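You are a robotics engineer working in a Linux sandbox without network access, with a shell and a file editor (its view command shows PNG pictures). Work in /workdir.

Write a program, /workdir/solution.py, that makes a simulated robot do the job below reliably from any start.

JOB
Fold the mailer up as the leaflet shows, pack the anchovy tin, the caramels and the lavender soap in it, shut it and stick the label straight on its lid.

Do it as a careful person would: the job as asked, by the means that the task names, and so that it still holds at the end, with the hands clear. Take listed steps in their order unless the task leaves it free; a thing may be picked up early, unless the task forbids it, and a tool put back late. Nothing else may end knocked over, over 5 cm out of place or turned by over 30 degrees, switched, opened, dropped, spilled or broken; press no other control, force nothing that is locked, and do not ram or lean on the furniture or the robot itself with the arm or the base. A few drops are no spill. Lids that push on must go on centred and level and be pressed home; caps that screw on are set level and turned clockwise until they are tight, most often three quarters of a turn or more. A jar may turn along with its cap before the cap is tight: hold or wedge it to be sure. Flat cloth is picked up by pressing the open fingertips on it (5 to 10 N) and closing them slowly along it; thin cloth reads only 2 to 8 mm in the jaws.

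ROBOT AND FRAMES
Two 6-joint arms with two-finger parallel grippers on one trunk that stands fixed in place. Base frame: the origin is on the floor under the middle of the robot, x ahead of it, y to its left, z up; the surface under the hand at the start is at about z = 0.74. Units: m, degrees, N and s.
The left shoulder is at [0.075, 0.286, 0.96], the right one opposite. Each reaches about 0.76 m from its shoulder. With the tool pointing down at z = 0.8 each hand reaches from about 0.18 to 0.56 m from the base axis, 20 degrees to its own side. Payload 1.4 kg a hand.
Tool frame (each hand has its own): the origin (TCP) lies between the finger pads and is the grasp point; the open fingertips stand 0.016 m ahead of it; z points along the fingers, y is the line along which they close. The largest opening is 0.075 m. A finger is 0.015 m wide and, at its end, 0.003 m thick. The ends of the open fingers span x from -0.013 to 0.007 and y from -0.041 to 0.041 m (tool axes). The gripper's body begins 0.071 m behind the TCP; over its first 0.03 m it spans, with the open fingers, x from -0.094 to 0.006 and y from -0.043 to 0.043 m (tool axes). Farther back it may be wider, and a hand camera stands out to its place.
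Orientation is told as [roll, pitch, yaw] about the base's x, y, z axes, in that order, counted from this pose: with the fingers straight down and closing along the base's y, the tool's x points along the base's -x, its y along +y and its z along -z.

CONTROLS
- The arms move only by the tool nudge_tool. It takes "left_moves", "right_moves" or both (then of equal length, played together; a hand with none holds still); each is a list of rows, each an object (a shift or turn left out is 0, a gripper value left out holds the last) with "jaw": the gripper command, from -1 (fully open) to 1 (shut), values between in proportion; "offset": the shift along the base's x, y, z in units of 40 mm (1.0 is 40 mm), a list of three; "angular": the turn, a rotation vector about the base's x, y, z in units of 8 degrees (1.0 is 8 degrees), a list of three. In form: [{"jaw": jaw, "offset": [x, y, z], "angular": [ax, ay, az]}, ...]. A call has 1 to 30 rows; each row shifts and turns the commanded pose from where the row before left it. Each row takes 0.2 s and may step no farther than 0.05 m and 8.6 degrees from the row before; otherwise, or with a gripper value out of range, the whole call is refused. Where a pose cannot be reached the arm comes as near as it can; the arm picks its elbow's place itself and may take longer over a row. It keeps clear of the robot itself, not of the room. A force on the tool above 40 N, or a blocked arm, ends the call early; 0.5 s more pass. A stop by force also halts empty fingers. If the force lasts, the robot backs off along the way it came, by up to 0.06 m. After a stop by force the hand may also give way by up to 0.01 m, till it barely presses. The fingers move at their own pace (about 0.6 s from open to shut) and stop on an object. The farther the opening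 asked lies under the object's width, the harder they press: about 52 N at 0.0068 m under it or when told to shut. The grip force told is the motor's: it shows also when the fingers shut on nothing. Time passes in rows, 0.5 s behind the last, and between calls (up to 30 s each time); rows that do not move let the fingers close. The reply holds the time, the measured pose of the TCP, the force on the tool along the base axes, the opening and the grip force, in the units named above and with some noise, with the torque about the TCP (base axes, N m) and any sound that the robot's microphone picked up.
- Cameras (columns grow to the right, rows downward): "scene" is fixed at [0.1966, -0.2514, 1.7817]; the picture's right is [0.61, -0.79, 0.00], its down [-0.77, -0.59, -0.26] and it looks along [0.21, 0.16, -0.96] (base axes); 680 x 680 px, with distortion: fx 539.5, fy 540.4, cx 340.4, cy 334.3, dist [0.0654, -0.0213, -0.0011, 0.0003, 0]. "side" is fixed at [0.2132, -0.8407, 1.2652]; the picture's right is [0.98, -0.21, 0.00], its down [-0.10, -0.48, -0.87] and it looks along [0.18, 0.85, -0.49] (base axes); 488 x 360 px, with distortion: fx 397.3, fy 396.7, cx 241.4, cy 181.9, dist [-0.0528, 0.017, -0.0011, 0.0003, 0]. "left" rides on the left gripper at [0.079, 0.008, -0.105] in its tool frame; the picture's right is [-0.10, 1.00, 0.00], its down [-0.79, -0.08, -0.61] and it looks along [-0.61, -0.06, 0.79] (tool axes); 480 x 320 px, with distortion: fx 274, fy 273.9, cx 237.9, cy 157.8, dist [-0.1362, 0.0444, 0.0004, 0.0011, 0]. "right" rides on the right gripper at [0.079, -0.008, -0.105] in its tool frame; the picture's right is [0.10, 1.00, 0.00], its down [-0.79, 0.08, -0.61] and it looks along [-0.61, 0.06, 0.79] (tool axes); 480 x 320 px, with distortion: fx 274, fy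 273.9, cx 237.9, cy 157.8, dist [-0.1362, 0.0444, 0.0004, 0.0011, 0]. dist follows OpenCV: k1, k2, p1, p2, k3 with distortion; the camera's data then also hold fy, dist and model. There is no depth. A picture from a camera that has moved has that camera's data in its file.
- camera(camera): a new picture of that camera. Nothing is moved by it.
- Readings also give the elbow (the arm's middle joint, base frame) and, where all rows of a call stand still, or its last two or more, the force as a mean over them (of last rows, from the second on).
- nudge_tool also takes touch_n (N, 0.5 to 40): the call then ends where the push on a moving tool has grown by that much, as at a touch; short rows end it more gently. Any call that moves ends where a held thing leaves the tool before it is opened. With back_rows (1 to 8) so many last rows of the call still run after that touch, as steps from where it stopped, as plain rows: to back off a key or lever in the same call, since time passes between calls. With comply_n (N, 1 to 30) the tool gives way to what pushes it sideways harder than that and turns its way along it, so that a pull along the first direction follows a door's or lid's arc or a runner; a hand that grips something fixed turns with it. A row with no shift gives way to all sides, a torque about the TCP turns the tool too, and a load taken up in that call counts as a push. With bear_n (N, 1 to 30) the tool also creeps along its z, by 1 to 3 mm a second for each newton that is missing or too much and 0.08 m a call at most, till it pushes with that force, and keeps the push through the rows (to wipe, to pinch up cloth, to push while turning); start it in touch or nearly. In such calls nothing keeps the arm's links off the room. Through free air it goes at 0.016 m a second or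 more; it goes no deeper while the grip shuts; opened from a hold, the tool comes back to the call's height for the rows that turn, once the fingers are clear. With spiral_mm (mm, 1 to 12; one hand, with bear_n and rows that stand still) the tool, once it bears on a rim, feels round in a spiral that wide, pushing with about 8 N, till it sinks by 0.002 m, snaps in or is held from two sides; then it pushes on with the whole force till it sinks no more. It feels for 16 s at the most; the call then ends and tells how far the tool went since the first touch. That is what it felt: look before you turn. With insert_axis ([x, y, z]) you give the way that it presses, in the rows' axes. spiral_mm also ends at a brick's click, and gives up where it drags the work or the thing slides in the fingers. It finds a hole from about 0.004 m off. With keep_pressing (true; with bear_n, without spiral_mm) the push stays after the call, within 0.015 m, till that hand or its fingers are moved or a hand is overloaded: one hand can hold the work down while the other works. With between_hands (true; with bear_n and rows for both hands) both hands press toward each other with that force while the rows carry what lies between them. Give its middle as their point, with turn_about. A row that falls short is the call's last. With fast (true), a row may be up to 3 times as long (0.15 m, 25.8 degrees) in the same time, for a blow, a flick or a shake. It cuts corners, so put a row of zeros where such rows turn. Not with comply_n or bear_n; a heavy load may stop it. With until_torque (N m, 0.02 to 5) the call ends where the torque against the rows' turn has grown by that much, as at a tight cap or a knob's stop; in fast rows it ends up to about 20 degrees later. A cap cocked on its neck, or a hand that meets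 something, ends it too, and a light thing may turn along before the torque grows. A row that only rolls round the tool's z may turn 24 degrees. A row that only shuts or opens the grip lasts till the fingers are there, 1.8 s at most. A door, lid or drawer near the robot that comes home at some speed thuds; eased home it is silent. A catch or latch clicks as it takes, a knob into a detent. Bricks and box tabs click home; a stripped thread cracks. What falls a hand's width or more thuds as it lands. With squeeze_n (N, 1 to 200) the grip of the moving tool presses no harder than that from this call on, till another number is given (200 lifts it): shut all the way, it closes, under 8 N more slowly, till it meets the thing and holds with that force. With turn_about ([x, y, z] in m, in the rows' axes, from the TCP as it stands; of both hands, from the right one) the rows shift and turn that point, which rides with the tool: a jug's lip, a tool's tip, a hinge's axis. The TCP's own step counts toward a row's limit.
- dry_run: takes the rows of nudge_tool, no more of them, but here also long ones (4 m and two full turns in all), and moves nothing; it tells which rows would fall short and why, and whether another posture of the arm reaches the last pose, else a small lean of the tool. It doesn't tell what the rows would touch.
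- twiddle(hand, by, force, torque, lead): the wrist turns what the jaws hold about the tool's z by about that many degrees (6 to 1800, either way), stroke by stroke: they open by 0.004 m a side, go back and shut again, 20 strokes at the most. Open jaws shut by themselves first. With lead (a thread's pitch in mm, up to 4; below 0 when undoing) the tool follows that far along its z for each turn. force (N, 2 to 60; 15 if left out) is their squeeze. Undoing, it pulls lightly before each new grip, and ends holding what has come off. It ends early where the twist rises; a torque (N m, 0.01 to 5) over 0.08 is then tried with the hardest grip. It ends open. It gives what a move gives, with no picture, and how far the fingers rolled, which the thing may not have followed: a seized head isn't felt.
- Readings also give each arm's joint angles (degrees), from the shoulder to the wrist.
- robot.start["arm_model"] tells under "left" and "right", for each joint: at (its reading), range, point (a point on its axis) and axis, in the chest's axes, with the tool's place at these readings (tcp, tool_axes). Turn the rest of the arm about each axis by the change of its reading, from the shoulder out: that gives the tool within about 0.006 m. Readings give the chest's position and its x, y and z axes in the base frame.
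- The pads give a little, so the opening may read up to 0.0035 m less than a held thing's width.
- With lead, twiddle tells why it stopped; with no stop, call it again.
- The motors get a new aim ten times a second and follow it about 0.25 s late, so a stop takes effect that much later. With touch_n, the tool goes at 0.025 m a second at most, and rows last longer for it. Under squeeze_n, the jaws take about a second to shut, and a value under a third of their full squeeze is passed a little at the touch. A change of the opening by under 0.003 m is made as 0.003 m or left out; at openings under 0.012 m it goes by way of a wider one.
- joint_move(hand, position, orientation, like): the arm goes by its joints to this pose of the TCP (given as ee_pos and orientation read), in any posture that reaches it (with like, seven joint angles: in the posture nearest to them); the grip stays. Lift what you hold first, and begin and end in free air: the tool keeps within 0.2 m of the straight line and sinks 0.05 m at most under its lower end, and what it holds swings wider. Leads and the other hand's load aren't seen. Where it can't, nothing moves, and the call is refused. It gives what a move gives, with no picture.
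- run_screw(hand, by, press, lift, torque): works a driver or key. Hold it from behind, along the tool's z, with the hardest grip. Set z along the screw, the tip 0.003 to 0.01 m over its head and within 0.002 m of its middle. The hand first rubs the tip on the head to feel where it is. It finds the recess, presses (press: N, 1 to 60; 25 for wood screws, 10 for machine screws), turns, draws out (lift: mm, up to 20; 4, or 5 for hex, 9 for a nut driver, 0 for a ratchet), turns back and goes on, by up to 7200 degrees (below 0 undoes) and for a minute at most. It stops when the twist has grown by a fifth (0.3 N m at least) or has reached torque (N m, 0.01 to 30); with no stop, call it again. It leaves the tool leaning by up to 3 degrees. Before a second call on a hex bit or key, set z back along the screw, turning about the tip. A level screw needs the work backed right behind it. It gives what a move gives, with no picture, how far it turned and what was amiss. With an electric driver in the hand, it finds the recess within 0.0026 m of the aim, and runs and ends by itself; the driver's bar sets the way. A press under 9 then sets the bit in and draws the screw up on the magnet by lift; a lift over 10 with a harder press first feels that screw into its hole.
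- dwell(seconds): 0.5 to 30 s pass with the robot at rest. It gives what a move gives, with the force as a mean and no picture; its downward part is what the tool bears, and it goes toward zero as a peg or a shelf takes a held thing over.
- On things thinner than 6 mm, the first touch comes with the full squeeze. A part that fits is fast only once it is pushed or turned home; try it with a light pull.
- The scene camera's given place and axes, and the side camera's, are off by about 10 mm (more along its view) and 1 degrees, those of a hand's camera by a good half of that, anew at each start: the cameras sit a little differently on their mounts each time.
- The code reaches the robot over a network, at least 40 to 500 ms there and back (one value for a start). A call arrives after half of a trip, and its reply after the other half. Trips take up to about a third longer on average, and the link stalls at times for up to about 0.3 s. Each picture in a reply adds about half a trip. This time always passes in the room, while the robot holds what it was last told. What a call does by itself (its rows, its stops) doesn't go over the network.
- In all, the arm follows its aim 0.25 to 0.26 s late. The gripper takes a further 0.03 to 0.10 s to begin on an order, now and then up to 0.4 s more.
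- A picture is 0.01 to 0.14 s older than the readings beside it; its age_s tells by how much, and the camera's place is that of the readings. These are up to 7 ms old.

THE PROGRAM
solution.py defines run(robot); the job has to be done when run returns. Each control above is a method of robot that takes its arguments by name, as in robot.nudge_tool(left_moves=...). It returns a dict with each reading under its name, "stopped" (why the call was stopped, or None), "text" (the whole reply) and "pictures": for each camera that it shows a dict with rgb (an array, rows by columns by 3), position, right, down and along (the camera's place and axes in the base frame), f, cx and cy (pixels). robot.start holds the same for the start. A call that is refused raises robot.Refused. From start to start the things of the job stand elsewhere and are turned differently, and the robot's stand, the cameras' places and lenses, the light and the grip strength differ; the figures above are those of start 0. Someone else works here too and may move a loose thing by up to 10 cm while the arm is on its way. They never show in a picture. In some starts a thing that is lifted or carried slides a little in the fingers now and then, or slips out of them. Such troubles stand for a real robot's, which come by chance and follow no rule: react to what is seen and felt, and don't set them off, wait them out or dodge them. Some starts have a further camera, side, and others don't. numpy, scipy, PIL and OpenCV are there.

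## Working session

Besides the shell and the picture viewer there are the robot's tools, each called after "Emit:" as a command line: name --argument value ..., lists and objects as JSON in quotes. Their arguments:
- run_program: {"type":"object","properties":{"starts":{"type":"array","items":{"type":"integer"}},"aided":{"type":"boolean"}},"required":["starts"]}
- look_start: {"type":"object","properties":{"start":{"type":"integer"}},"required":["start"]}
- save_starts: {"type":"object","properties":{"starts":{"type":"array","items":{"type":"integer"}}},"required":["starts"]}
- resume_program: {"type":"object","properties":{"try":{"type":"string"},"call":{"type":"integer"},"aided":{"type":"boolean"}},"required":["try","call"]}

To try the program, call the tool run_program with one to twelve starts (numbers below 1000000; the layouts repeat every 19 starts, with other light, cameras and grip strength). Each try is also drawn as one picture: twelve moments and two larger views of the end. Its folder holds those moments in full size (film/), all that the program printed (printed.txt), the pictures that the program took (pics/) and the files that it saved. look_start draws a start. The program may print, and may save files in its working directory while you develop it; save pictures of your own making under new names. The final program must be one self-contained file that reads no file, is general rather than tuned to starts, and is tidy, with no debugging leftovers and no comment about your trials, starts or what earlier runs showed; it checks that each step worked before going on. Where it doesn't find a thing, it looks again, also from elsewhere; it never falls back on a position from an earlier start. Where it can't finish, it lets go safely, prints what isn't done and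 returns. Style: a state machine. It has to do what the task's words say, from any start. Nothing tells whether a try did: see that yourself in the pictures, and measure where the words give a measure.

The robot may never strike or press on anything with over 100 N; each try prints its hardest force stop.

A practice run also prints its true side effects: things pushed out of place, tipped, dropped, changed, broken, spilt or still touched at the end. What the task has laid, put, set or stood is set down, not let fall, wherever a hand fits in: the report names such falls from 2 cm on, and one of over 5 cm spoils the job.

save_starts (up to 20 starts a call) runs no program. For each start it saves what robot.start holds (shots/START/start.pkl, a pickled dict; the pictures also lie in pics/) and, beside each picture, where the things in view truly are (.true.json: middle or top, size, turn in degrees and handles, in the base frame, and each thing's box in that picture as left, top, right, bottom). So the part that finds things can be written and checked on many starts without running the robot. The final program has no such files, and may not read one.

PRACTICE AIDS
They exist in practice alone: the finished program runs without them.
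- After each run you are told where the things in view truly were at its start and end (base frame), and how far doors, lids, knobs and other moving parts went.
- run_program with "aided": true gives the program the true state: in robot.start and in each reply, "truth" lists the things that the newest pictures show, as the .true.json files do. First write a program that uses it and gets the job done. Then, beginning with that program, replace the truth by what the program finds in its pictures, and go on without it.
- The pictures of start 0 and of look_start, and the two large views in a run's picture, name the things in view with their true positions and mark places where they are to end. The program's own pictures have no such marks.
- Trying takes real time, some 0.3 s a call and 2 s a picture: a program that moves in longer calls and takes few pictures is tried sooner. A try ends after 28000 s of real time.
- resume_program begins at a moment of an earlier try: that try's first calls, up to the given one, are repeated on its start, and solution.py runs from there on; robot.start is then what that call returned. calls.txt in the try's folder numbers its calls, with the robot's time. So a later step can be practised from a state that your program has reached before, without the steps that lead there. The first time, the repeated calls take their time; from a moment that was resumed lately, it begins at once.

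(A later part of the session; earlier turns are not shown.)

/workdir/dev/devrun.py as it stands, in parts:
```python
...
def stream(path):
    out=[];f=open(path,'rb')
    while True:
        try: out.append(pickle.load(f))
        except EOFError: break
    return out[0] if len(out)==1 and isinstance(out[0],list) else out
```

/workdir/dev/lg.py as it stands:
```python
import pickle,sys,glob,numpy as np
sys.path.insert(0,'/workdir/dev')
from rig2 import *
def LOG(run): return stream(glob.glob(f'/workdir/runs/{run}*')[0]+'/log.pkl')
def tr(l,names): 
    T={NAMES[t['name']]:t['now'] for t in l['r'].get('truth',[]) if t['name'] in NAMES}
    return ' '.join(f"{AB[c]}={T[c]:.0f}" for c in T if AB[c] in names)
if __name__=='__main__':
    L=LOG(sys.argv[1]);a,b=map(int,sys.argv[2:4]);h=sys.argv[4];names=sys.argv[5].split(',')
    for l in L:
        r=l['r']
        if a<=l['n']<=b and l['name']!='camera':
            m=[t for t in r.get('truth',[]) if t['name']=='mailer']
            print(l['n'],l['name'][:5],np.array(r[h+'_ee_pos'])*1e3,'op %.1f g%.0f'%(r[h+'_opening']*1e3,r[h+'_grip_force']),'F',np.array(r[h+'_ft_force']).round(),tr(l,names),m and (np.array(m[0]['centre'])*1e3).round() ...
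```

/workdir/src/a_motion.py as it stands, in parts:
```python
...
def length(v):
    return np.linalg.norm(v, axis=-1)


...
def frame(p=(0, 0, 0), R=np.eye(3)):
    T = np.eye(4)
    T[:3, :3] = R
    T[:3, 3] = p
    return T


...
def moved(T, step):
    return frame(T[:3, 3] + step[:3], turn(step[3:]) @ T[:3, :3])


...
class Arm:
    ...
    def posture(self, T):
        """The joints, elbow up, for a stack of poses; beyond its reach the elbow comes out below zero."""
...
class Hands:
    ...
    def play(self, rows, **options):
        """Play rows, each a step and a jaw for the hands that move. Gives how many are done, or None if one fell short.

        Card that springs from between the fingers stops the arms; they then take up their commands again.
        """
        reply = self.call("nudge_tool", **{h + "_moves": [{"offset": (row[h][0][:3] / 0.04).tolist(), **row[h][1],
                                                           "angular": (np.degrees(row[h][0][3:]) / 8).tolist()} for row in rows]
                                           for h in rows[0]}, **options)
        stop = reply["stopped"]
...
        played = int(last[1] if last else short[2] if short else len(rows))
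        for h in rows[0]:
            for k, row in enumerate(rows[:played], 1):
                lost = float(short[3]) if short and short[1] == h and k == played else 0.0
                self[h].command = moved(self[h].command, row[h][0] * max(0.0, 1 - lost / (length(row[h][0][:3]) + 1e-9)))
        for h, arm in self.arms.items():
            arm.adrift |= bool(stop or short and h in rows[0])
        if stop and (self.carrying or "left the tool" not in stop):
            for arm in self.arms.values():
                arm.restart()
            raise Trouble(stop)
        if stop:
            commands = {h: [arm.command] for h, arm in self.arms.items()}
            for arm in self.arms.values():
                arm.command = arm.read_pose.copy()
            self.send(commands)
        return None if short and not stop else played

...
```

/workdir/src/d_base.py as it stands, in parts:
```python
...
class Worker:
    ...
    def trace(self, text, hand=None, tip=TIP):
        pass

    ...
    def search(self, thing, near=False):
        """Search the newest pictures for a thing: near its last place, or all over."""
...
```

View /workdir/runs/076_start9/film.png

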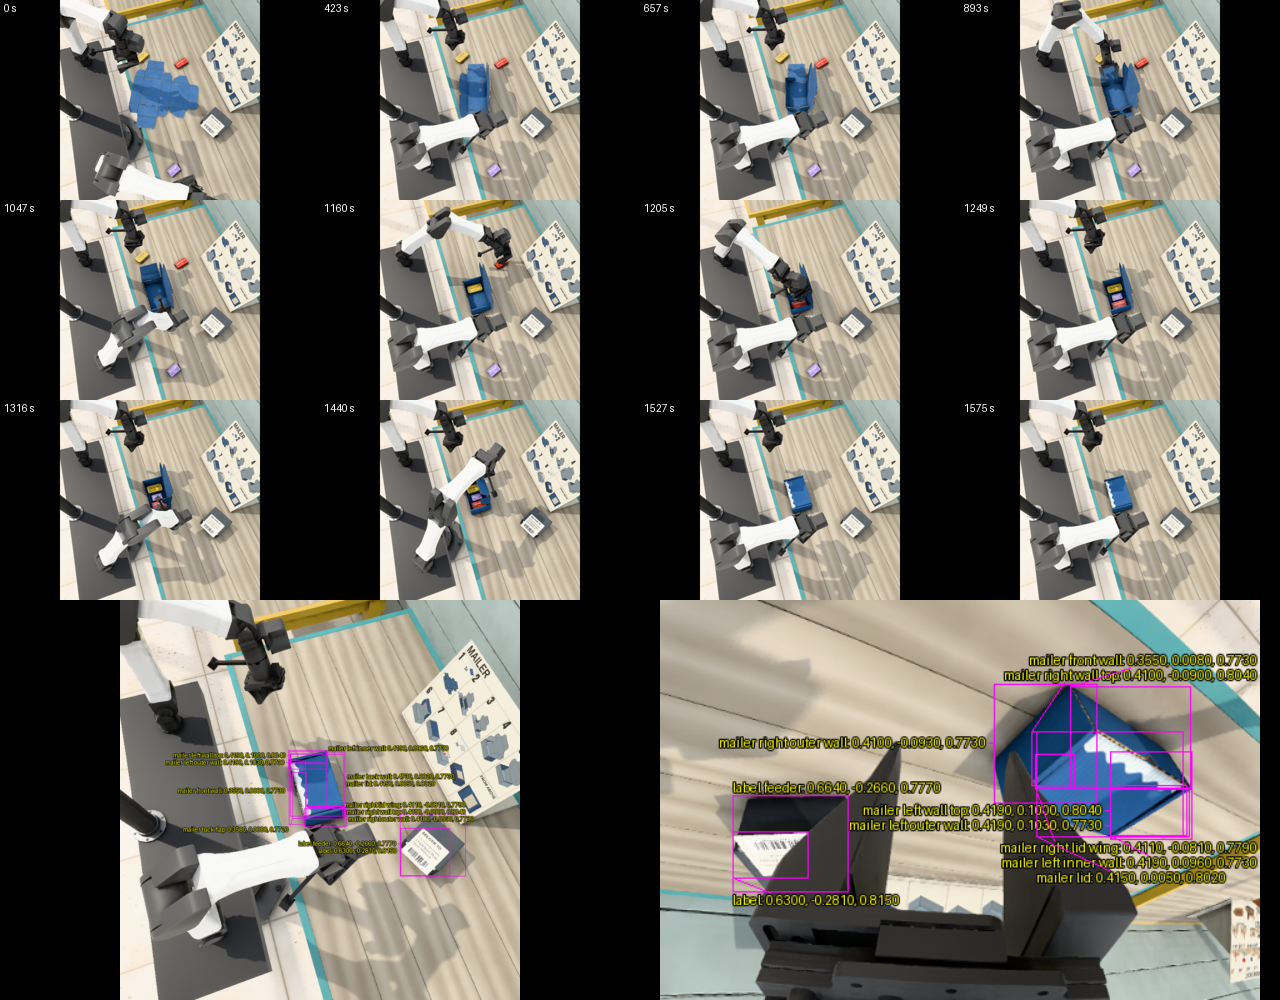

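```bash
cd /workdir/dev; cat > lk.py <<'E'
from lg import *
import re
def lock(run,h,a,b):
    L={l['n']:l for l in LOG(run)};T={}
    for line in open(f'/workdir/runs/{run}/trace.txt'):
        m=re.match(r'\s*\[(\d+)\] (rolled \[.*?\]|pinched|slid \d+) \S+ [lr] (.*)',line)
        if m and a<=int(m[1])<=b: T[int(m[1])]=re.sub(r'\s+',' ',m[2][:22]+' '+m[3]).replace('[ ','[')
    H=h[0].upper()
    for n in range(min(T)+2,max(T)+3):
        r=L[n]['r']
        if L[n]['name']=='nudge_tool': print(n,'op %.1f g%.0f'%(r[h+'_opening']*1e3,r[h+'_grip_force']),' '.join(sorted(tr(L[n],[H+'O',H+'T',H+'I']).split())),'click'*('click' in r['text']),'LEFT'*bool(r['stopped']),T.get(n,''))
if __name__=='__main__': lock(sys.argv[1],sys.argv[2],int(sys.argv[3]),int(sys.argv[4]))
E
python lk.py 076_start5 right 560 616 | cut -c1-140; echo; python lk.py 076_start9 right 635 691| cut -c1-140; echo;  python lk.py 076_start0 right 674 729| cut -c1-140 | head -14
```

```text
576 op 54.8 g0 RI=34 RO=90 RT=5   rolled [92, 85, 131, 4 [-8.6 -109.8 65.9] miss [0.6 -1.7 -0.4] felt [-0.3 1.2 -0.6]
577 op 42.8 g0 RI=47 RO=90 RT=13   rolled [86, 80, 116, 5 [-8.3 -102. 65. ] miss [0.3 1. 0. ] felt [0.4 3.9 -4.4]
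578 op 25.8 g1 RI=54 RO=90 RT=32   rolled [84, 73, 102, 5 [-8. -92.6 64.1] miss [0. -0.4 -0.1] felt [-0.2 2.9 -5.7]
579 op 18.4 g5 RI=75 RO=90 RT=48  LEFT 
580 op 18.4 g4 RI=75 RO=90 RT=48   rolled [84, 64, 100, 5 [-8.2 -93.1 60.3] miss [0.2 1.1 -1.8] felt [0.2 3.4 -7.1]
581 op 18.4 g4 RI=76 RO=90 RT=60   rolled [83, 54, 100, 4 [-7.8 -90.9 58. ] miss [-0.2 -0.6 -7. ] felt [1.7 3.9 -10.6]
582 op 21.8 g2 RI=88 RO=90 RT=65   rolled [78, 41, 100, 3 [-4.6 -89.1 43.8] miss [-3.4 0.1 -4.3] felt [-0.3 1.3 -4.3]
583 op 29.2 g0 RI=91 RO=89 RT=63   rolled [72, 26, 101, 2 [-3.1 -86.2 29. ] miss [-4.9 -0.3 -3. ] felt [-0.2 0.4 -4.2]
584 op 32.4 g1 RI=94 RO=89 RT=62   rolled [68, 14, 101, 1 [-1. -84.6 19.4] miss [-7. 0.1 -5.4] felt [-0. 0.7 -3.9]
585 op 8.4 g48 RI=118 RO=90 RT=62   pinched [-1.2 -94.4 17.4] miss [-6.8 -0.6 -4.4] felt [-0.3 0.4 -1.8]
586 op 16.4 g1 RI=114 RO=90 RT=60   
587 op 16.0 g1 RI=115 RO=90 RT=56   
588 op 9.2 g17 RI=121 RO=90 RT=59   
589 op 8.4 g44 RI=119 RO=90 RT=60  LEFT 
590 op 8.4 g44 RI=119 RO=90 RT=60   slid 6 [-7.8 -95.9 24.7] miss [-0.2 0.9 5.3] felt [-1.7 -0.6 -0.6]
591 op 8.4 g44 RI=119 RO=90 RT=60   slid 10 [-8.3 -96.1 24.1] miss [0.3 1.1 1.2] felt [-0.6 -0.2 -7.5]
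592 op 8.4 g44 RI=119 RO=90 RT=60   slid 14 [-8.4 -96.7 23.7] miss [0.4 1.7 -3.1] felt [0.4 0.3 -14.3]
593 op 8.4 g44 RI=119 RO=90 RT=60   slid 17 [-10.3 -97.8 22.2] miss [2.3 2.8 -6.2] felt [1.4 0.6 -19.8]
594 op 8.4 g44 RI=119 RO=90 RT=60   
595 op 16.4 g0 RI=116 RO=90 RT=57   
596 op 16.8 g1 RI=115 RO=90 RT=54   
597 op 8.6 g26 RI=122 RO=90 RT=58   
598 op 8.4 g26 RI=120 RO=90 RT=59   slid 6 [-7.4 -95.7 30. ] miss [-0.6 0.7 -0. ] felt [-0.2 -0. -4.4]
599 op 8.4 g26 RI=120 RO=90 RT=60   slid 10 [-7.7 -96.3 29.5] miss [-0.3 1.3 -4.2] felt [0.7 0.3 -10.9]
600 op 8.4 g25 RI=120 RO=90 RT=60   slid 14 [-8.1 -96.5 29.1] miss [0.1 1.5 -8.4] felt [1.6 0.7 -17.7]
601 op 8.4 g26 RI=119 RO=90 RT=60   slid 17 [-11.6 -98.7 24.1] miss [3.6 3.7 -8.1] felt [2.2 0.9 -21.5]
602 op 8.4 g26 RI=119 RO=90 RT=60   
603 op 34.6 g0 RI=106 RO=89 RT=52   

651 op 55.0 g0 RI=26 RO=90 RT=10   rolled [92, 85, 131, 4 [-11.9 -109.9 64.5] miss [3.9 -1.6 1. ] felt [0. 1.4 -1.1]
652 op 42.7 g0 RI=35 RO=90 RT=18   rolled [86, 80, 116, 5 [-10.7 -103.2 64. ] miss [2.7 2.2 1. ] felt [1.5 5.3 -5.2]
653 op 25.7 g0 RI=38 RO=90 RT=46   rolled [84, 73, 102, 5 [-10.3 -92.8 62.7] miss [2.3 -0.2 1.3] felt [0.8 3.4 -5.6]
654 op 19.7 g2 RI=35 RO=90 RT=75   rolled [84, 64, 100, 5 [-9.4 -92. 59.6] miss [1.4 -0. -1.1] felt [0.9 4.1 -8.7]
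655 op 17.0 g4 RI=35 RO=90 RT=99   rolled [83, 54, 100, 4 [-8.6 -90.9 55.3] miss [0.6 -0.6 -4.3] felt [1.6 3.7 -9.1]
656 op 20.6 g3 RI=50 RO=90 RT=100   rolled [78, 41, 100, 3 [-5.5 -88.6 45.2] miss [-2.5 -0.4 -5.7] felt [0.9 1.9 -6.5]
657 op 27.4 g2 RI=52 RO=90 RT=99   rolled [72, 26, 101, 2 [-2.8 -85.9 32.6] miss [-5.2 -0.6 -6.6] felt [0.6 0.8 -5.6]
658 op 34.3 g1 RI=52 RO=90 RT=99   rolled [68, 14, 101, 1 [-0.1 -82.8 21.2] miss [-7.9 -1.7 -7.2] felt [0.4 0.8 -5.2]
659 op 8.4 g50 RI=107 RO=90 RT=73   pinched [-0.2 -93.2 20.3] miss [-7.8 -1.8 -7.3] felt [0.7 1. -5.3]
660 op 15.6 g0 RI=105 RO=90 RT=74   
661 op 15.6 g0 RI=104 RO=90 RT=75   
662 op 8.9 g28 RI=104 RO=90 RT=76   
663 op 8.9 g29 RI=104 RO=90 RT=76   slid 6 [-7.3 -93.4 31.9] miss [-0.7 -1.6 -1.9] felt [1.1 0.4 -8.3]
664 op 8.9 g28 RI=104 RO=90 RT=76   slid 10 [-7.7 -93.7 31.2] miss [-0.3 -1.3 -5.9] felt [1.9 0.8 -14.7]
665 op 8.9 g29 RI=104 RO=90 RT=76   slid 14 [-8.1 -94.5 30.2] miss [0.1 -0.5 -9.6] felt [2.4 1. -20.6]
666 op 9.1 g28 RI=100 RO=90 RT=80   slid 17 [-11.2 -96.9 24.7] miss [3.2 1.9 -8.7] felt [2.7 1.2 -23.9]
667 op 8.9 g29 RI=100 RO=90 RT=80 click  
668 op 15.8 g0 RI=99 RO=90 RT=80   

690 op 55.0 g0 RI=28 RO=90 RT=4   rolled [92, 85, 131, 4 [-8.8 -109.9 66.6] miss [0.8 -1.6 -1.1] felt [-0.8 0.8 -0.7]
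691 op 42.8 g0 RI=39 RO=90 RT=11   rolled [86, 80, 116, 5 [-7.9 -102.9 65.2] miss [-0.1 1.9 -0.2] felt [0.2 3.7 -4.1]
692 op 25.3 g0 RI=47 RO=90 RT=28   rolled [84, 73, 102, 5 [-6.7 -93.3 65.1] miss [-1.3 0.3 -1.1] felt [-0.2 3.1 -5.9]
693 op 19.0 g4 RI=45 RO=90 RT=50  LEFT 
694 op 18.7 g2 RI=44 RO=90 RT=51   rolled [84, 64, 100, 5 [-6.1 -90.8 63.1] miss [-1.9 -1.2 -4.6] felt [0.7 4.2 -9.4]
695 op 18.1 g3 RI=44 RO=90 RT=88  LEFT 
696 op 18.1 g3 RI=43 RO=90 RT=89   rolled [83, 54, 100, 4 [-4.8 -89.3 55.7] miss [-3.2 -2.2 -4.7] felt [0.1 2.5 -7. ]
697 op 21.5 g2 RI=50 RO=90 RT=92   rolled [78, 41, 100, 3 [-3.1 -86.5 49. ] miss [-4.9 -2.5 -9.5] felt [0.3 1.6 -6.1]
698 op 29.2 g1 RI=57 RO=90 RT=92   rolled [72, 26, 101, 2 [-0.7 -83.7 32.6] miss [-7.3 -2.8 -6.6] felt [-0.1 0.4 -4.3]
699 op 32.3 g1 RI=60 RO=90 RT=92   rolled [68, 14, 101, 1 [0.4 -82.3 23.6] miss [-8.4 -2.2 -9.6] felt [0.3 0.9 -4.8]
700 op 8.5 g51 RI=111 RO=90 RT=69   pinched [1.3 -92.3 23.4] miss [-9.3 -2.7 -10.4] felt [0.5 1. -4.4]
701 op 14.3 g6 RI=101 RO=90 RT=72   
702 op 17.2 g0 RI=97 RO=89 RT=72   
703 op 9.7 g7 RI=109 RO=90 RT=69   
```

```bash
cd /workdir/dev; cat > blk.py <<'E'
"""Reconstruct the commanded pose and compare with the measured, to learn the criterion of 'blocked'."""
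from lg import *
from scipy.spatial.transform import Rotation as Ro
def pose(r,h): return frame(r[h+'_ee_pos'],Ro.from_euler('xyz',r[h+'_orientation'],degrees=True).as_matrix()@DOWN)
rows=[]
for run in sorted(glob.glob('/workdir/runs/07[56]_*')):
    L=stream(run+'/log.pkl');st=stream(run+'/looks.pkl');st=st[0][1] if st[0][0]=='start' else st[0][0]
    C={h:pose(st,h) for h in HANDS};A={h:Arm(h,st) for h in HANDS};prev=st
    for l in L:
        r=l['r']
        if l['name']=='joint_move': C[l['kw']['hand']]=frame(l['kw']['position'],Ro.from_euler('xyz',l['kw']['orientation'],degrees=True).as_matrix()@DOWN)
        if l['name']!='nudge_tool': continue
        stop=r['stopped'];m=re.search(r'row (\d+)',stop or '')
        for h in HANDS:
            rs=l['kw'].get(h+'_moves',[])
            for x in rs[:int(m[1]) if m else 99]: C[h]=moved(C[h],np.r_[np.array(x['offset'])*.04,np.radians(np.array(x['angular'])*8)])
            blocked=bool(stop and 'blocked' in stop and h in stop)
            if rs and (blocked or not stop):
                P=pose(prev if blocked else r,h);g=gap(C[h],P);dq=np.degrees(A[h].posture(C[h])-A[h].posture(P))
                if length(g[:3])>0.09 or blocked: rows.append((blocked,length(g[:3])*1e3,np.degrees(length(g[3:])),dq,run[14:],l['n'],len(rs),np.round(r[h+'_ft_force']),np.degrees(A[h].posture(C[h]))))
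        if stop: C={h:pose(r,h) for h in HANDS}
        prev=r
for b in rows:
    if b[0]: print('B %.0f %.0f'%b[1:3],*b[3:])
ok=[b for b in rows if not b[0]]
for j in (1,2,3,4):
    b=max(ok,key=lambda b:abs(b[3][j]));print('max joint',j,'%.0f %.0f'%b[1:3],*b[3:])
for b in sorted(ok,key=lambda b:-b[1])[:2]: print('ok %.0f %.0f'%b[1:3],*b[3:])
E
python blk.py
```

```text
B 173 31 [ 0.2  9.2  5.1 16.  -0.4  2.7] 075_start5 506 6 [-2.  1.  7.] [ 39.8  43.7 128.4   2.7  80.9 -55.4]
B 188 30 [ 0.2 10.8  5.7 13.4 -2.9  2.8] 075_start5 686 6 [-1. -0.  5.] [ 48.5  61.1  97.4  19.6  86.  -46.1]
B 174 30 [ 0.3  9.9  5.2 13.9 -1.5  2.7] 075_start5 768 6 [-0. -1.  5.] [ 37.8  51.9 113.9  12.   81.3 -55.7]
B 259 78 [ 30.3  41.3 -29.7  -9.4   3.9 -48.8] 076_start1 114 13 [ 3.  9. -2.] [ 69.5  49.5  79.3  35.   88.4 -35.3]
B 101 18 [-0.4 -4.7 -3.2 -9.7  0.2 -2.3] 076_start3 282 4 [-0. -1. -0.] [ 50.2  37.4  93.7  21.   74.  -90.6]
B 102 18 [-0.5 -4.7 -3.5 -9.3  0.5 -2.3] 076_start3 320 4 [-0.  1.  1.] [ 49.9  37.4  93.5  21.2  74.  -91. ]
B 101 18 [-1.2 -4.3 -4.  -8.9  3.1 -3.3] 076_start9 126 4 [-1. -1.  1.] [ 42.   25.5 115.6   8.7  81.4 -73.3]
max joint 1 105 2 [ -1.7  11.7   3.9 -14.    0.3  -1.1] 076_start1 166 4 [-0. -1.  2.] [ 67.8  59.4  80.9  24.1  88.1 -35.4]
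max joint 2 148 25 [-0.1  9.   6.2  9.5 -0.3 -1.1] 075_start5 929 3 [ 2. -2. 27.] [ 39.6  56.   97.   31.4 101.7  33.2]
max joint 3 161 30 [ 0.   7.7  4.3 17.4  0.2  2. ] 075_start2 666 6 [-2.  2. 27.] [ 41.   40.8 133.6  -0.5  79.3 -57.5]
max joint 4 139 25 [-0.   8.2  4.   6.  17.8  0.1] 075_start5 666 10 [-2. -1. 26.] [ 25.7  56.  100.9  31.4  67.6 112.4]
ok 161 30 [ 0.   7.7  4.3 17.4  0.2  2. ] 075_start2 666 6 [-2.  2. 27.] [ 41.   40.8 133.6  -0.5  79.3 -57.5]
ok 148 25 [-0.1  9.   6.2  9.5 -0.3 -1.1] 075_start5 929 3 [ 2. -2. 27.] [ 39.6  56.   97.   31.4 101.7  33.2]
```

```bash
cd /workdir; wc -l src/*.py; ls dev | head -100; ls -d tries/* 2>/dev/null | tail -12; ls | head -50
```

```text
   454 src/a_motion.py
    71 src/b_mailer.py
   124 src/c_room.py
   408 src/c_sight.py
   285 src/d_base.py
   414 src/e_fold.py
   152 src/f_pack.py
   162 src/g_lid.py
   232 src/h_plan.py
   146 src/z_job.py
  2448 total
__pycache__
aid.py
all19.sh
an1.py
an2.py
an3.py
an4.py
an5.py
an6.py
an7.py
blk.py
brief.sh
cal5.pkl
cal5.py
check.py
clr.py
coll.py
coll2.py
crop.py
devrun.py
dry.py
dry2.py
ed.py
exp_walls.py
facts.py
hh.pkl
hhfit.pkl
kin.py
lay.py
lay2.py
lg.py
lib_dev.py
lk.py
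logv.py
mk19.py
mkpairs.py
mont.py
o_back.py
o_ear.py
o_hold.py
o_hold2.py
o_label.py
o_tuck.py
o_tuck2.py
o_wing.py
opt.py
ov.py
pairs.pkl
reg.py
reh.py
rig.py
rig2.py
show.sh
t1.py
t10.py
t11.py
t12.py
t13.py
t14.py
t15.py
t16.py
t17.py
t18.py
t2.py
t20.py
t21.py
t22.py
t23.py
t3.py
t30.py
t31.py
t32.py
t33.py
t34.py
t4.py
t40.py
t41.py
t42.py
t5.py
t6.py
t7.py
t8.py
t9.py
v1.py
v2.py
v3.py
vis0.py
w19.pkl
dev
old
pics
runs
shots
solution.py
src
src_v1
start0
```

```bash
cd /workdir; cat src/a_motion.py
```

```text
import re
from collections import Counter, namedtuple
from contextlib import suppress
from types import SimpleNamespace

import numpy as np
import cv2
from scipy.spatial.transform import Rotation

HANDS = ("left", "right")
SIDE = {"left": 1.0, "right": -1.0}
OTHER = {"left": "right", "right": "left"}
TABLE = 0.74
OPEN, SHUT = -1.0, 1.0


class Trouble(Exception):
    """A step that could not be done."""


# ---------------------------------------------------------------- geometry

def length(v):
    return np.linalg.norm(v, axis=-1)


def unit(v):
    v = np.asarray(v, float)
    return v / length(v)[..., None]


def turn(v):
    """Rotation matrix of a rotation vector."""
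    return cv2.Rodrigues(np.asarray(v, float))[0]


def rx(degrees):
    return turn([np.radians(degrees), 0, 0])


def ry(degrees):
    return turn([0, np.radians(degrees), 0])


def rz(degrees):
    return turn([0, 0, np.radians(degrees)])


def frame(p=(0, 0, 0), R=np.eye(3)):
    T = np.eye(4)
    T[:3, :3] = R
    T[:3, 3] = p
    return T


def inverse(T):
    return frame(-T[:3, :3].T @ T[:3, 3], T[:3, :3].T)


def place(T, points):
    """Points as moved by a pose, or by each of a stack of poses."""
    shift = T[..., :3, 3] if T.ndim == 2 or np.ndim(points) == 1 else T[..., None, :3, 3]
    return np.asarray(points, float) @ np.swapaxes(T[..., :3, :3], -1, -2) + shift


def gap(A, B):
    """Shift and rotation vector that lead from pose B to pose A."""
    R = A[:3, :3] @ B[:3, :3].T
    axis = np.array([R[2, 1] - R[1, 2], R[0, 2] - R[2, 0], R[1, 0] - R[0, 1]]) / 2
    sine = np.sqrt(axis @ axis)
    angle = np.arctan2(sine, (np.trace(R) - 1) / 2)
    if angle > 3.0:
        return np.r_[A[:3, 3] - B[:3, 3], Rotation.from_matrix(R).as_rotvec()]
    return np.r_[A[:3, 3] - B[:3, 3], axis * (angle / sine if sine > 1e-9 else 1.0)]


def moved(T, step):
    return frame(T[:3, 3] + step[:3], turn(step[3:]) @ T[:3, :3])


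def shifted(T, shift):
    return frame(T[:3, 3] + shift, T[:3, :3])


def wrap(degrees, period=360.0):
    return (degrees + period / 2) % period - period / 2


def heading(T):
    return np.degrees(np.arctan2(T[1, 0], T[0, 0]))


def on_table(x, y, yaw):
    return frame([x, y, TABLE], rz(yaw))


DOWN = np.diag([-1.0, 1.0, -1.0])
TIP = np.array([0.001, 0.0, 0.016])


def aim(yaw=0.0, ahead=0.0, leftward=0.0):
    """Tool axes: fingers down, turned by yaw, then swung so that they point ahead and to the left."""
    return turn(np.radians([leftward, -ahead, 0])) @ rz(yaw) @ DOWN


def tip_at(point, R, tip=TIP):
    """The tool pose that puts a point of the tool, by default its tip, on a point."""
    return frame(np.asarray(point, float) - R @ tip, R)


def attitude(R):
    """The angles of aim that give these tool axes."""
    axis = np.cross([0, 0, -1.0], R[:, 2])
    sine = np.linalg.norm(axis)
    swing = axis * (np.arctan2(sine, -R[2, 2]) / sine if sine > 1e-9 else 1.0)
    return np.array([heading(turn(-swing) @ R @ DOWN), -np.degrees(swing[1]), np.degrees(swing[0])])


def line(A, B, step=0.03, swing=5.0):
    """Poses from A to B with the tip on a straight line; the wrist never turns round the back."""
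    a, b = place(A, TIP), place(B, TIP)
    first, change = attitude(A[:3, :3]), attitude(B[:3, :3]) - attitude(A[:3, :3])
    n = int(max(1, np.ceil(np.linalg.norm(b - a) / step), np.ceil(np.linalg.norm(change * [0.7, 1, 1]) / swing)))
    return [tip_at(a + (b - a) * k / n, aim(*(first + change * k / n))) for k in range(1, n + 1)]


# ---------------------------------------------------------------- arms

JOINTS = [0, 1, 3, 4, 5, 6]
WRIST = np.array([-0.044, 0.0, -0.1663, 1.0])  # where the last two axes meet, in the tool's frame
FRICTION = np.radians([0.35, 1.35, 1.15, 0.85, 0.8, 0.85])
SAG = np.radians([0.0, 0.0, 0.3, -0.1, 0.0, 0.0])
STIFFNESS = np.array([80.0, 80, 80, 10, 10, 10])
WRIST_SAG = np.radians([0, 0, 0, 1.0, 1.5, 0])
GREATEST_LEAD = 0.135  # an arm that trails its command by much more counts as blocked
# Errors of an arm: joint zeros, gear ratios, give under weight, backlash, foot, camera mount.
ERROR_SIZES = np.r_[[0.03] * 6, [0.012] * 6, [0, 0.002, 0.003, 0.01, 0.01, 0], [0.002] * 6,
                    [0.003] * 3, [0.006] * 3, [0.005] * 3, [0.01] * 3] + 1e-9


class Arm:
    """Kinematics of one arm, its calibration, and the state of its command."""

    contact = TIP
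    adrift = False

    def __init__(self, name, start):
        model, chest = start["arm_model"][name], np.array(start["chest position"])
        self.name = name
        self.zero = np.radians(model["at"])[JOINTS]
        self.limits = np.radians(model["range"])[JOINTS]
        self.points = np.array(model["point"])[JOINTS] + chest
        self.axes = np.array([unit(model["axis"][j]) for j in JOINTS])
        self.lines = np.stack([np.c_[self.points, np.ones(6)], np.c_[self.axes, np.zeros(6)]], -1)
        self.twists = np.zeros((6, 4, 4))
        self.twists[:, :3, :3] = np.cross(self.axes[:, None], -np.eye(3))
        self.twists[:, :3, 3] = np.cross(self.points, self.axes)
        self.tool = frame(model["tcp"] + chest, Rotation.from_matrix(np.transpose(model["tool_axes"])).as_matrix())
        self.middle = np.radians([30, 35, 85, 55, 90, 0])
        self.errors = np.zeros(len(ERROR_SIZES))
        self.lead = np.c_[-SAG, FRICTION]
        self.doubt = np.tile(np.eye(2) * np.radians(0.4) ** 2, (6, 1, 1))
        self.read(start)
        self.restart()

    def chain(self, q):
        """The tool's pose, and a point and the direction of each joint's axis; q may be a stack."""
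        angles = (q - self.zero)[..., None, None]
        turns = np.eye(4) + np.sin(angles) * self.twists + (1 - np.cos(angles)) * (self.twists @ self.twists)
        for j in range(1, 6):
            turns[..., j, :, :] = turns[..., j - 1, :, :] @ turns[..., j, :, :]
        lines = turns @ self.lines
        return turns[..., 5, :, :] @ self.tool, lines[..., :3, 0], lines[..., :3, 1]

    def posture(self, T):
        """The joints, elbow up, for a stack of poses; beyond its reach the elbow comes out below zero."""
        s, z = SIDE[self.name], T[..., :3, 2]
        wrist = T[..., :3, :] @ WRIST - [0.06, s * 0.3, 0.96]
        swing = np.arctan2(wrist[..., 1], wrist[..., 0])
        ahead = np.stack([np.cos(swing), np.sin(swing), 0 * swing], -1)
        across = np.stack([-np.sin(swing), np.cos(swing), 0 * swing], -1)
        pitch = np.arctan2(-z[..., 2], (z * ahead).sum(-1))
        out = (wrist * ahead).sum(-1) - 0.02 - 0.074 * np.cos(pitch)
        up = wrist[..., 2] + 0.074 * np.sin(pitch)
        upper, fore, kink = 0.264, np.hypot(0.245, 0.06), np.arctan2(0.06, 0.245)
        cosine = (out ** 2 + up ** 2 - upper ** 2 - fore ** 2) / (2 * upper * fore)
        bend = np.arccos(np.clip(cosine, -1, 1))
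        shoulder = np.arctan2(out, up) - np.arctan2(fore * np.sin(bend), upper + fore * np.cos(bend))
        elbow = bend + kink - 3 * np.maximum(cosine - 1, 0)
        top = ahead * np.sin(pitch)[..., None] + np.cos(pitch)[..., None] * [0, 0, 1.0]
        roll = np.arctan2((T[..., :3, 1] * top).sum(-1), -(T[..., :3, 0] * top).sum(-1))
        sway = np.arcsin(np.clip((z * across).sum(-1), -1, 1))
        return np.stack([-s * swing, shoulder, elbow, pitch - shoulder - elbow + np.pi / 2, np.pi / 2 + s * sway, -s * roll], -1)

    def jacobian(self, q):
        T, points, axes = self.chain(q)
        r = T[:3, 3] - points
        return T, np.vstack([(axes[:, [1, 2, 0]] * r[:, [2, 0, 1]] - axes[:, [2, 0, 1]] * r[:, [1, 2, 0]]).T, axes.T])

    def weight(self, q):
        """Rough torque of the arm's weight about each joint."""
        T, points, axes = self.chain(q)
        centres = np.vstack([points[0], (points[1:5] + points[2:6]) / 2, place(T, [-0.035, 0, -0.11])])
        masses = 9.81 * np.array([0, 1.4, 1.0, 0.45, 0.4, 0.7])
        moments = np.cumsum((centres * masses[:, None])[::-1], 0)[::-1] - points * np.cumsum(masses[::-1])[::-1, None]
        return axes[:, 1] * moments[:, 0] - axes[:, 0] * moments[:, 1]

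    def joint_errors(self, errors, q, weight, play):
        return errors[:6] + errors[6:12] * (q - self.middle) + errors[12:18] * weight + errors[18:24] * play

    @staticmethod
    def foot(errors):
        return frame(errors[24:27], turn(errors[27:30]))

    def true_pose(self, errors, q, weight, play):
        return self.foot(errors) @ self.chain(q + self.joint_errors(errors, q, weight, play))[0]

    def recalibrate(self, errors):
        """Take new errors; the arm stays where it is."""
        self.errors = errors
        self.goal = self.true_pose(errors, self.goal_q, self.weight(self.goal_q), 0)

    def solve(self, T):
        """Joint readings at which the tool truly has the pose T."""
        T = inverse(self.foot(self.errors)) @ T
        q = self.posture(T)
        if self.room(q) > -10:
            now, J = self.jacobian(q)
            q = q + np.linalg.solve(J.T @ J + 1e-6 * np.eye(6), J.T @ gap(T, now))
        return q - self.joint_errors(self.errors, q - self.errors[:6], self.weight(q), 0)

    def room(self, q):
        """Degrees left to the nearest joint limit, or to the stretched elbow."""
        return np.degrees(np.minimum(np.minimum(q - self.limits[:, 0], self.limits[:, 1] - q).min(-1), q[..., 2] - np.radians(20)))

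    def slack(self, q):
        """Room (m) to the end of the reach and to the joints' limits, where a degree counts as 3 mm."""
        return np.minimum((self.room(q - self.errors[:6]) - 2.5) * 0.003, 0.516 * (1 - np.cos((q[..., 2] - 0.24) / 2)) - 0.008)

    def read(self, reply):
        R = Rotation.from_euler("xyz", reply[self.name + "_orientation"], degrees=True).as_matrix() @ DOWN
        self.read_pose = frame(reply[self.name + "_ee_pos"], R)
        q = np.radians(reply[self.name + "_joint angles"])[JOINTS]
        T, J = self.jacobian(q)
        trust = np.array([10, 10, 10, 1, 1, 1.0])
        J = J * trust[:, None]
        self.q = q + np.linalg.solve(J.T @ J + np.eye(6), J.T @ (gap(self.read_pose, T) * trust))
        self.opening = reply[self.name + "_opening"]
        self.force = np.array(reply[self.name + "_ft_force"])

    @property
    def pose(self):
        return self.true_pose(self.errors, self.q, self.weight(self.q), self.play)

    @property
    def tip(self):
        return place(self.pose, TIP)

    def restart(self):
        """Take the command to stand where the arm is."""
        self.command, self.goal_q = self.read_pose.copy(), self.q.copy()
        self.play, self.push, self.before = np.zeros(6), np.zeros(3), self.q.copy()
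        self.goal = self.pose

    def wanted(self):
        return self.goal_q - self.errors[18:24] * self.play

    def order(self):
        """The command that leads the joints by their friction, their sag and the push that is asked."""
        q = self.wanted()
        lead = self.lead[:, 0] + self.play * self.lead[:, 1] - WRIST_SAG * self.weight(q)
        give = self.levers(q).T @ self.push / STIFFNESS
        give *= min(1.0, GREATEST_LEAD / (length(self.jacobian(q)[1][:3] @ give) + 1e-9))
        return self.chain(np.clip(q + lead + give, self.limits[:, 0] + 0.04, self.limits[:, 1] - 0.04))[0]

    def levers(self, q):
        T, points, axes = self.chain(q)
        return np.cross(axes, place(T, self.contact) - points).T

    def felt(self):
        """The force with which the tip pushes, from how far the joints are held back."""
        levers = self.levers(self.q)
        torque = (self.wanted() - self.q) * STIFFNESS + levers.T @ self.push
        trust = 1 / (FRICTION * STIFFNESS)
        return np.linalg.lstsq(levers.T * trust[:, None], torque * trust, rcond=None)[0]

    def plan(self, path, push=None):
        """The commands for a path of true poses; push is one force to ramp to, or one for each pose."""
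        push = np.zeros(3) if push is None else np.asarray(push, float)
        pushes = push if push.ndim == 2 else np.linspace(self.push, push, len(path) + 1)[1:]
        joints, commands = [self.solve(T) for T in path], []
        if self.room(np.array(joints)).min() < min(1.5, self.room(self.goal_q) - 0.5):
            raise Trouble(f"the {self.name} hand can't reach {np.round(path[-1][:3, 3], 3)}")
        for T, q, self.push in zip(path, joints, pushes):
            self.play = np.clip(self.play + (q - self.goal_q) / np.radians(0.15), -1, 1)
            self.goal, self.goal_q = T, q
            commands.append(self.order())
        return commands

    def learn(self):
        """After a move in free air: refine by how much each joint has to be led."""
        miss, went = self.wanted() - self.q, self.q - self.before
        drift = np.radians(0.04 + 0.15 * min(1.0, np.abs(went).max() / 0.3)) ** 2
        for j in range(6):
            self.doubt[j] += np.eye(2) * drift
            sliding = went[j] * self.play[j] > np.radians(0.15)
            if abs(self.play[j]) > 0.9 and (sliding or miss[j] * self.play[j] > 0) and abs(miss[j]) < 0.05:
                row = np.array([1.0, self.play[j]])
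                gain = self.doubt[j] @ row / (row @ self.doubt[j] @ row + np.radians(0.13) ** 2)
                self.lead[j] = np.clip(self.lead[j] + gain * miss[j], [-0.017, 0.0], [0.017, 0.044])
                self.doubt[j] -= np.outer(gain, row @ self.doubt[j])

    def correct(self):
        """The command that takes up what the joints still lack."""
        miss = self.wanted() - self.q
        self.play = np.where(np.abs(miss) > np.radians([0.1, 0.15, 0.15, 0.25, 0.25, 0.4]), np.sign(miss), self.play)
        return self.order()

    def miss(self):
        return gap(self.goal, self.pose)


class Hands:
    """Moves both arms along paths of true tool poses."""

    carrying = False

    def __init__(self, robot):
        self.robot = robot
        self.arms = {h: Arm(h, robot.start) for h in HANDS}
        self.reply = robot.start
        self.heard = ""

    def __getitem__(self, hand):
        return self.arms[hand]

    def call(self, tool, **arguments):
        reply = getattr(self.robot, tool)(**arguments)
        if "left_ee_pos" in reply:
            self.reply = reply
            self.heard += "".join(row for row in reply["text"].splitlines() if row.startswith("heard"))
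            for arm in self.arms.values():
                arm.read(reply)
        return reply

    def send(self, commands, jaws=None, free=False, **options):
        """Play lists of commands, one for each hand that moves; free says that they end in free air."""
        count = max(len(c) for c in commands.values())
        commands = {h: [self[h].command] + c + c[-1:] * (count - len(c)) for h, c in commands.items()}
        jaws = {h: np.pad(np.atleast_1d(j), (0, count), "edge") for h, j in (jaws or {}).items() if j is not None}
        rows = []
        for k in range(count):
            steps = {h: gap(c[k + 1], c[k]) for h, c in commands.items()}
            parts = int(max(max(length(s[:3]) / 0.048, length(s[3:]) / 0.145) for s in steps.values())) + 1
            rows += [{h: (s / parts, {"jaw": float(jaws[h][k])} if h in jaws else {}) for h, s in steps.items()}] * parts
        for h in commands:
            self[h].before = self[h].q.copy()
        while rows:
            played = self.play(rows[:30], **options)
            if played is None:
                if max(length(gap(c[-1], self[h].command) * [1, 1, 1, 0.2, 0.2, 0.2]) for h, c in commands.items()) > 0.04:
                    raise Trouble("an arm fell short of its path")
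                break
            rows = rows[played:]
        for h in commands:
            if free and not self[h].adrift:
                self[h].learn()

    def play(self, rows, **options):
        """Play rows, each a step and a jaw for the hands that move. Gives how many are done, or None if one fell short.

        Card that springs from between the fingers stops the arms; they then take up their commands again.
        """
        reply = self.call("nudge_tool", **{h + "_moves": [{"offset": (row[h][0][:3] / 0.04).tolist(), **row[h][1],
                                                           "angular": (np.degrees(row[h][0][3:]) / 8).tolist()} for row in rows]
                                           for h in rows[0]}, **options)
        stop = reply["stopped"]
        short = re.search(r"(\w+) hand out of reach.*?row (\d+).*?short by ([\d.]+) m", reply["text"])
        last = re.search(r"row (\d+)", stop or "")
        played = int(last[1] if last else short[2] if short else len(rows))
        for h in rows[0]:
            for k, row in enumerate(rows[:played], 1):
                lost = float(short[3]) if short and short[1] == h and k == played else 0.0
                self[h].command = moved(self[h].command, row[h][0] * max(0.0, 1 - lost / (length(row[h][0][:3]) + 1e-9)))
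        for h, arm in self.arms.items():
            arm.adrift |= bool(stop or short and h in rows[0])
        if stop and (self.carrying or "left the tool" not in stop):
            for arm in self.arms.values():
                arm.restart()
            raise Trouble(stop)
        if stop:
            commands = {h: [arm.command] for h, arm in self.arms.items()}
            for arm in self.arms.values():
                arm.command = arm.read_pose.copy()
            self.send(commands)
        return None if short and not stop else played

    def ease(self, hand):
        """Take the lead out of the command: the hand stays where it is, and pushes no more."""
        arm, command = self[hand], self[hand].command
        arm.restart()
        arm.command = command
        self.send({hand: line(command, arm.order(), 0.015) + [arm.order()] * 2})

    def anchor(self, hand):
        """In free air: make sure that the command stands where it is thought to."""
        arm = self[hand]
        angles = Rotation.from_matrix(arm.command[:3, :3] @ DOWN).as_euler("xyz", degrees=True)
        try:
            self.call("joint_move", hand=hand, position=arm.command[:3, 3].tolist(), orientation=angles.tolist(),
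                      like=self.reply[hand + "_joint angles"])
            arm.adrift = False
        except self.robot.Refused:
            arm.adrift = True

    def follow(self, paths, jaws=None, rest=0, pushes=None, **options):
        commands = {h: self[h].plan(path, (pushes or {}).get(h)) for h, path in paths.items()}
        self.send({h: c + c[-1:] * rest for h, c in commands.items()}, jaws, **options)

    def go(self, hand, *poses, step=0.03, jaw=None, rest=0, push=None, **options):
        """Straight lines through the poses."""
        path = [self[hand].goal]
        for T in poses:
            path += line(path[-1], T, step)
        self.follow({hand: path[1:]}, {hand: jaw}, rest, {hand: push}, **options)

    def press(self, hand, push, rows=3):
        """Stay, and push with this force."""
        self.follow({hand: [self[hand].goal] * rows}, pushes={hand: push})

    def settle(self, hand, within=0.0012, tries=3):
        """In free air: correct the command till the tip is where it should be."""
        arm = self[hand]
        for _ in range(tries):
            miss = arm.miss()
            if np.linalg.norm(miss[:3]) < within and np.linalg.norm(miss[3:]) < 0.015:
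                break
            self.send({hand: [arm.correct()] * 2}, free=True)

    def limber(self):
        """Rock all joints a little, to learn their friction."""
        middle = {h: np.clip(arm.goal_q, arm.limits[:, 0] + 0.12, arm.limits[:, 1] - 0.12) for h, arm in self.arms.items()}
        for sign in (1, -1, 1, -1):
            paths = {}
            for h, arm in self.arms.items():
                end = middle[h] + sign * np.radians([2, 2, -2, 2, 2, 2])
                paths[h] = [arm.true_pose(arm.errors, q, arm.weight(q), 0) for q in np.linspace(arm.goal_q, end, 5)[1:]]
            self.follow(paths, rest=1, free=True)

    def grip(self, hand, jaw, **options):
        self.send({hand: [self[hand].command] * 2}, {hand: jaw}, **options)

    def picture(self, camera):
        return self.call("camera", camera=camera)["pictures"][camera]
```

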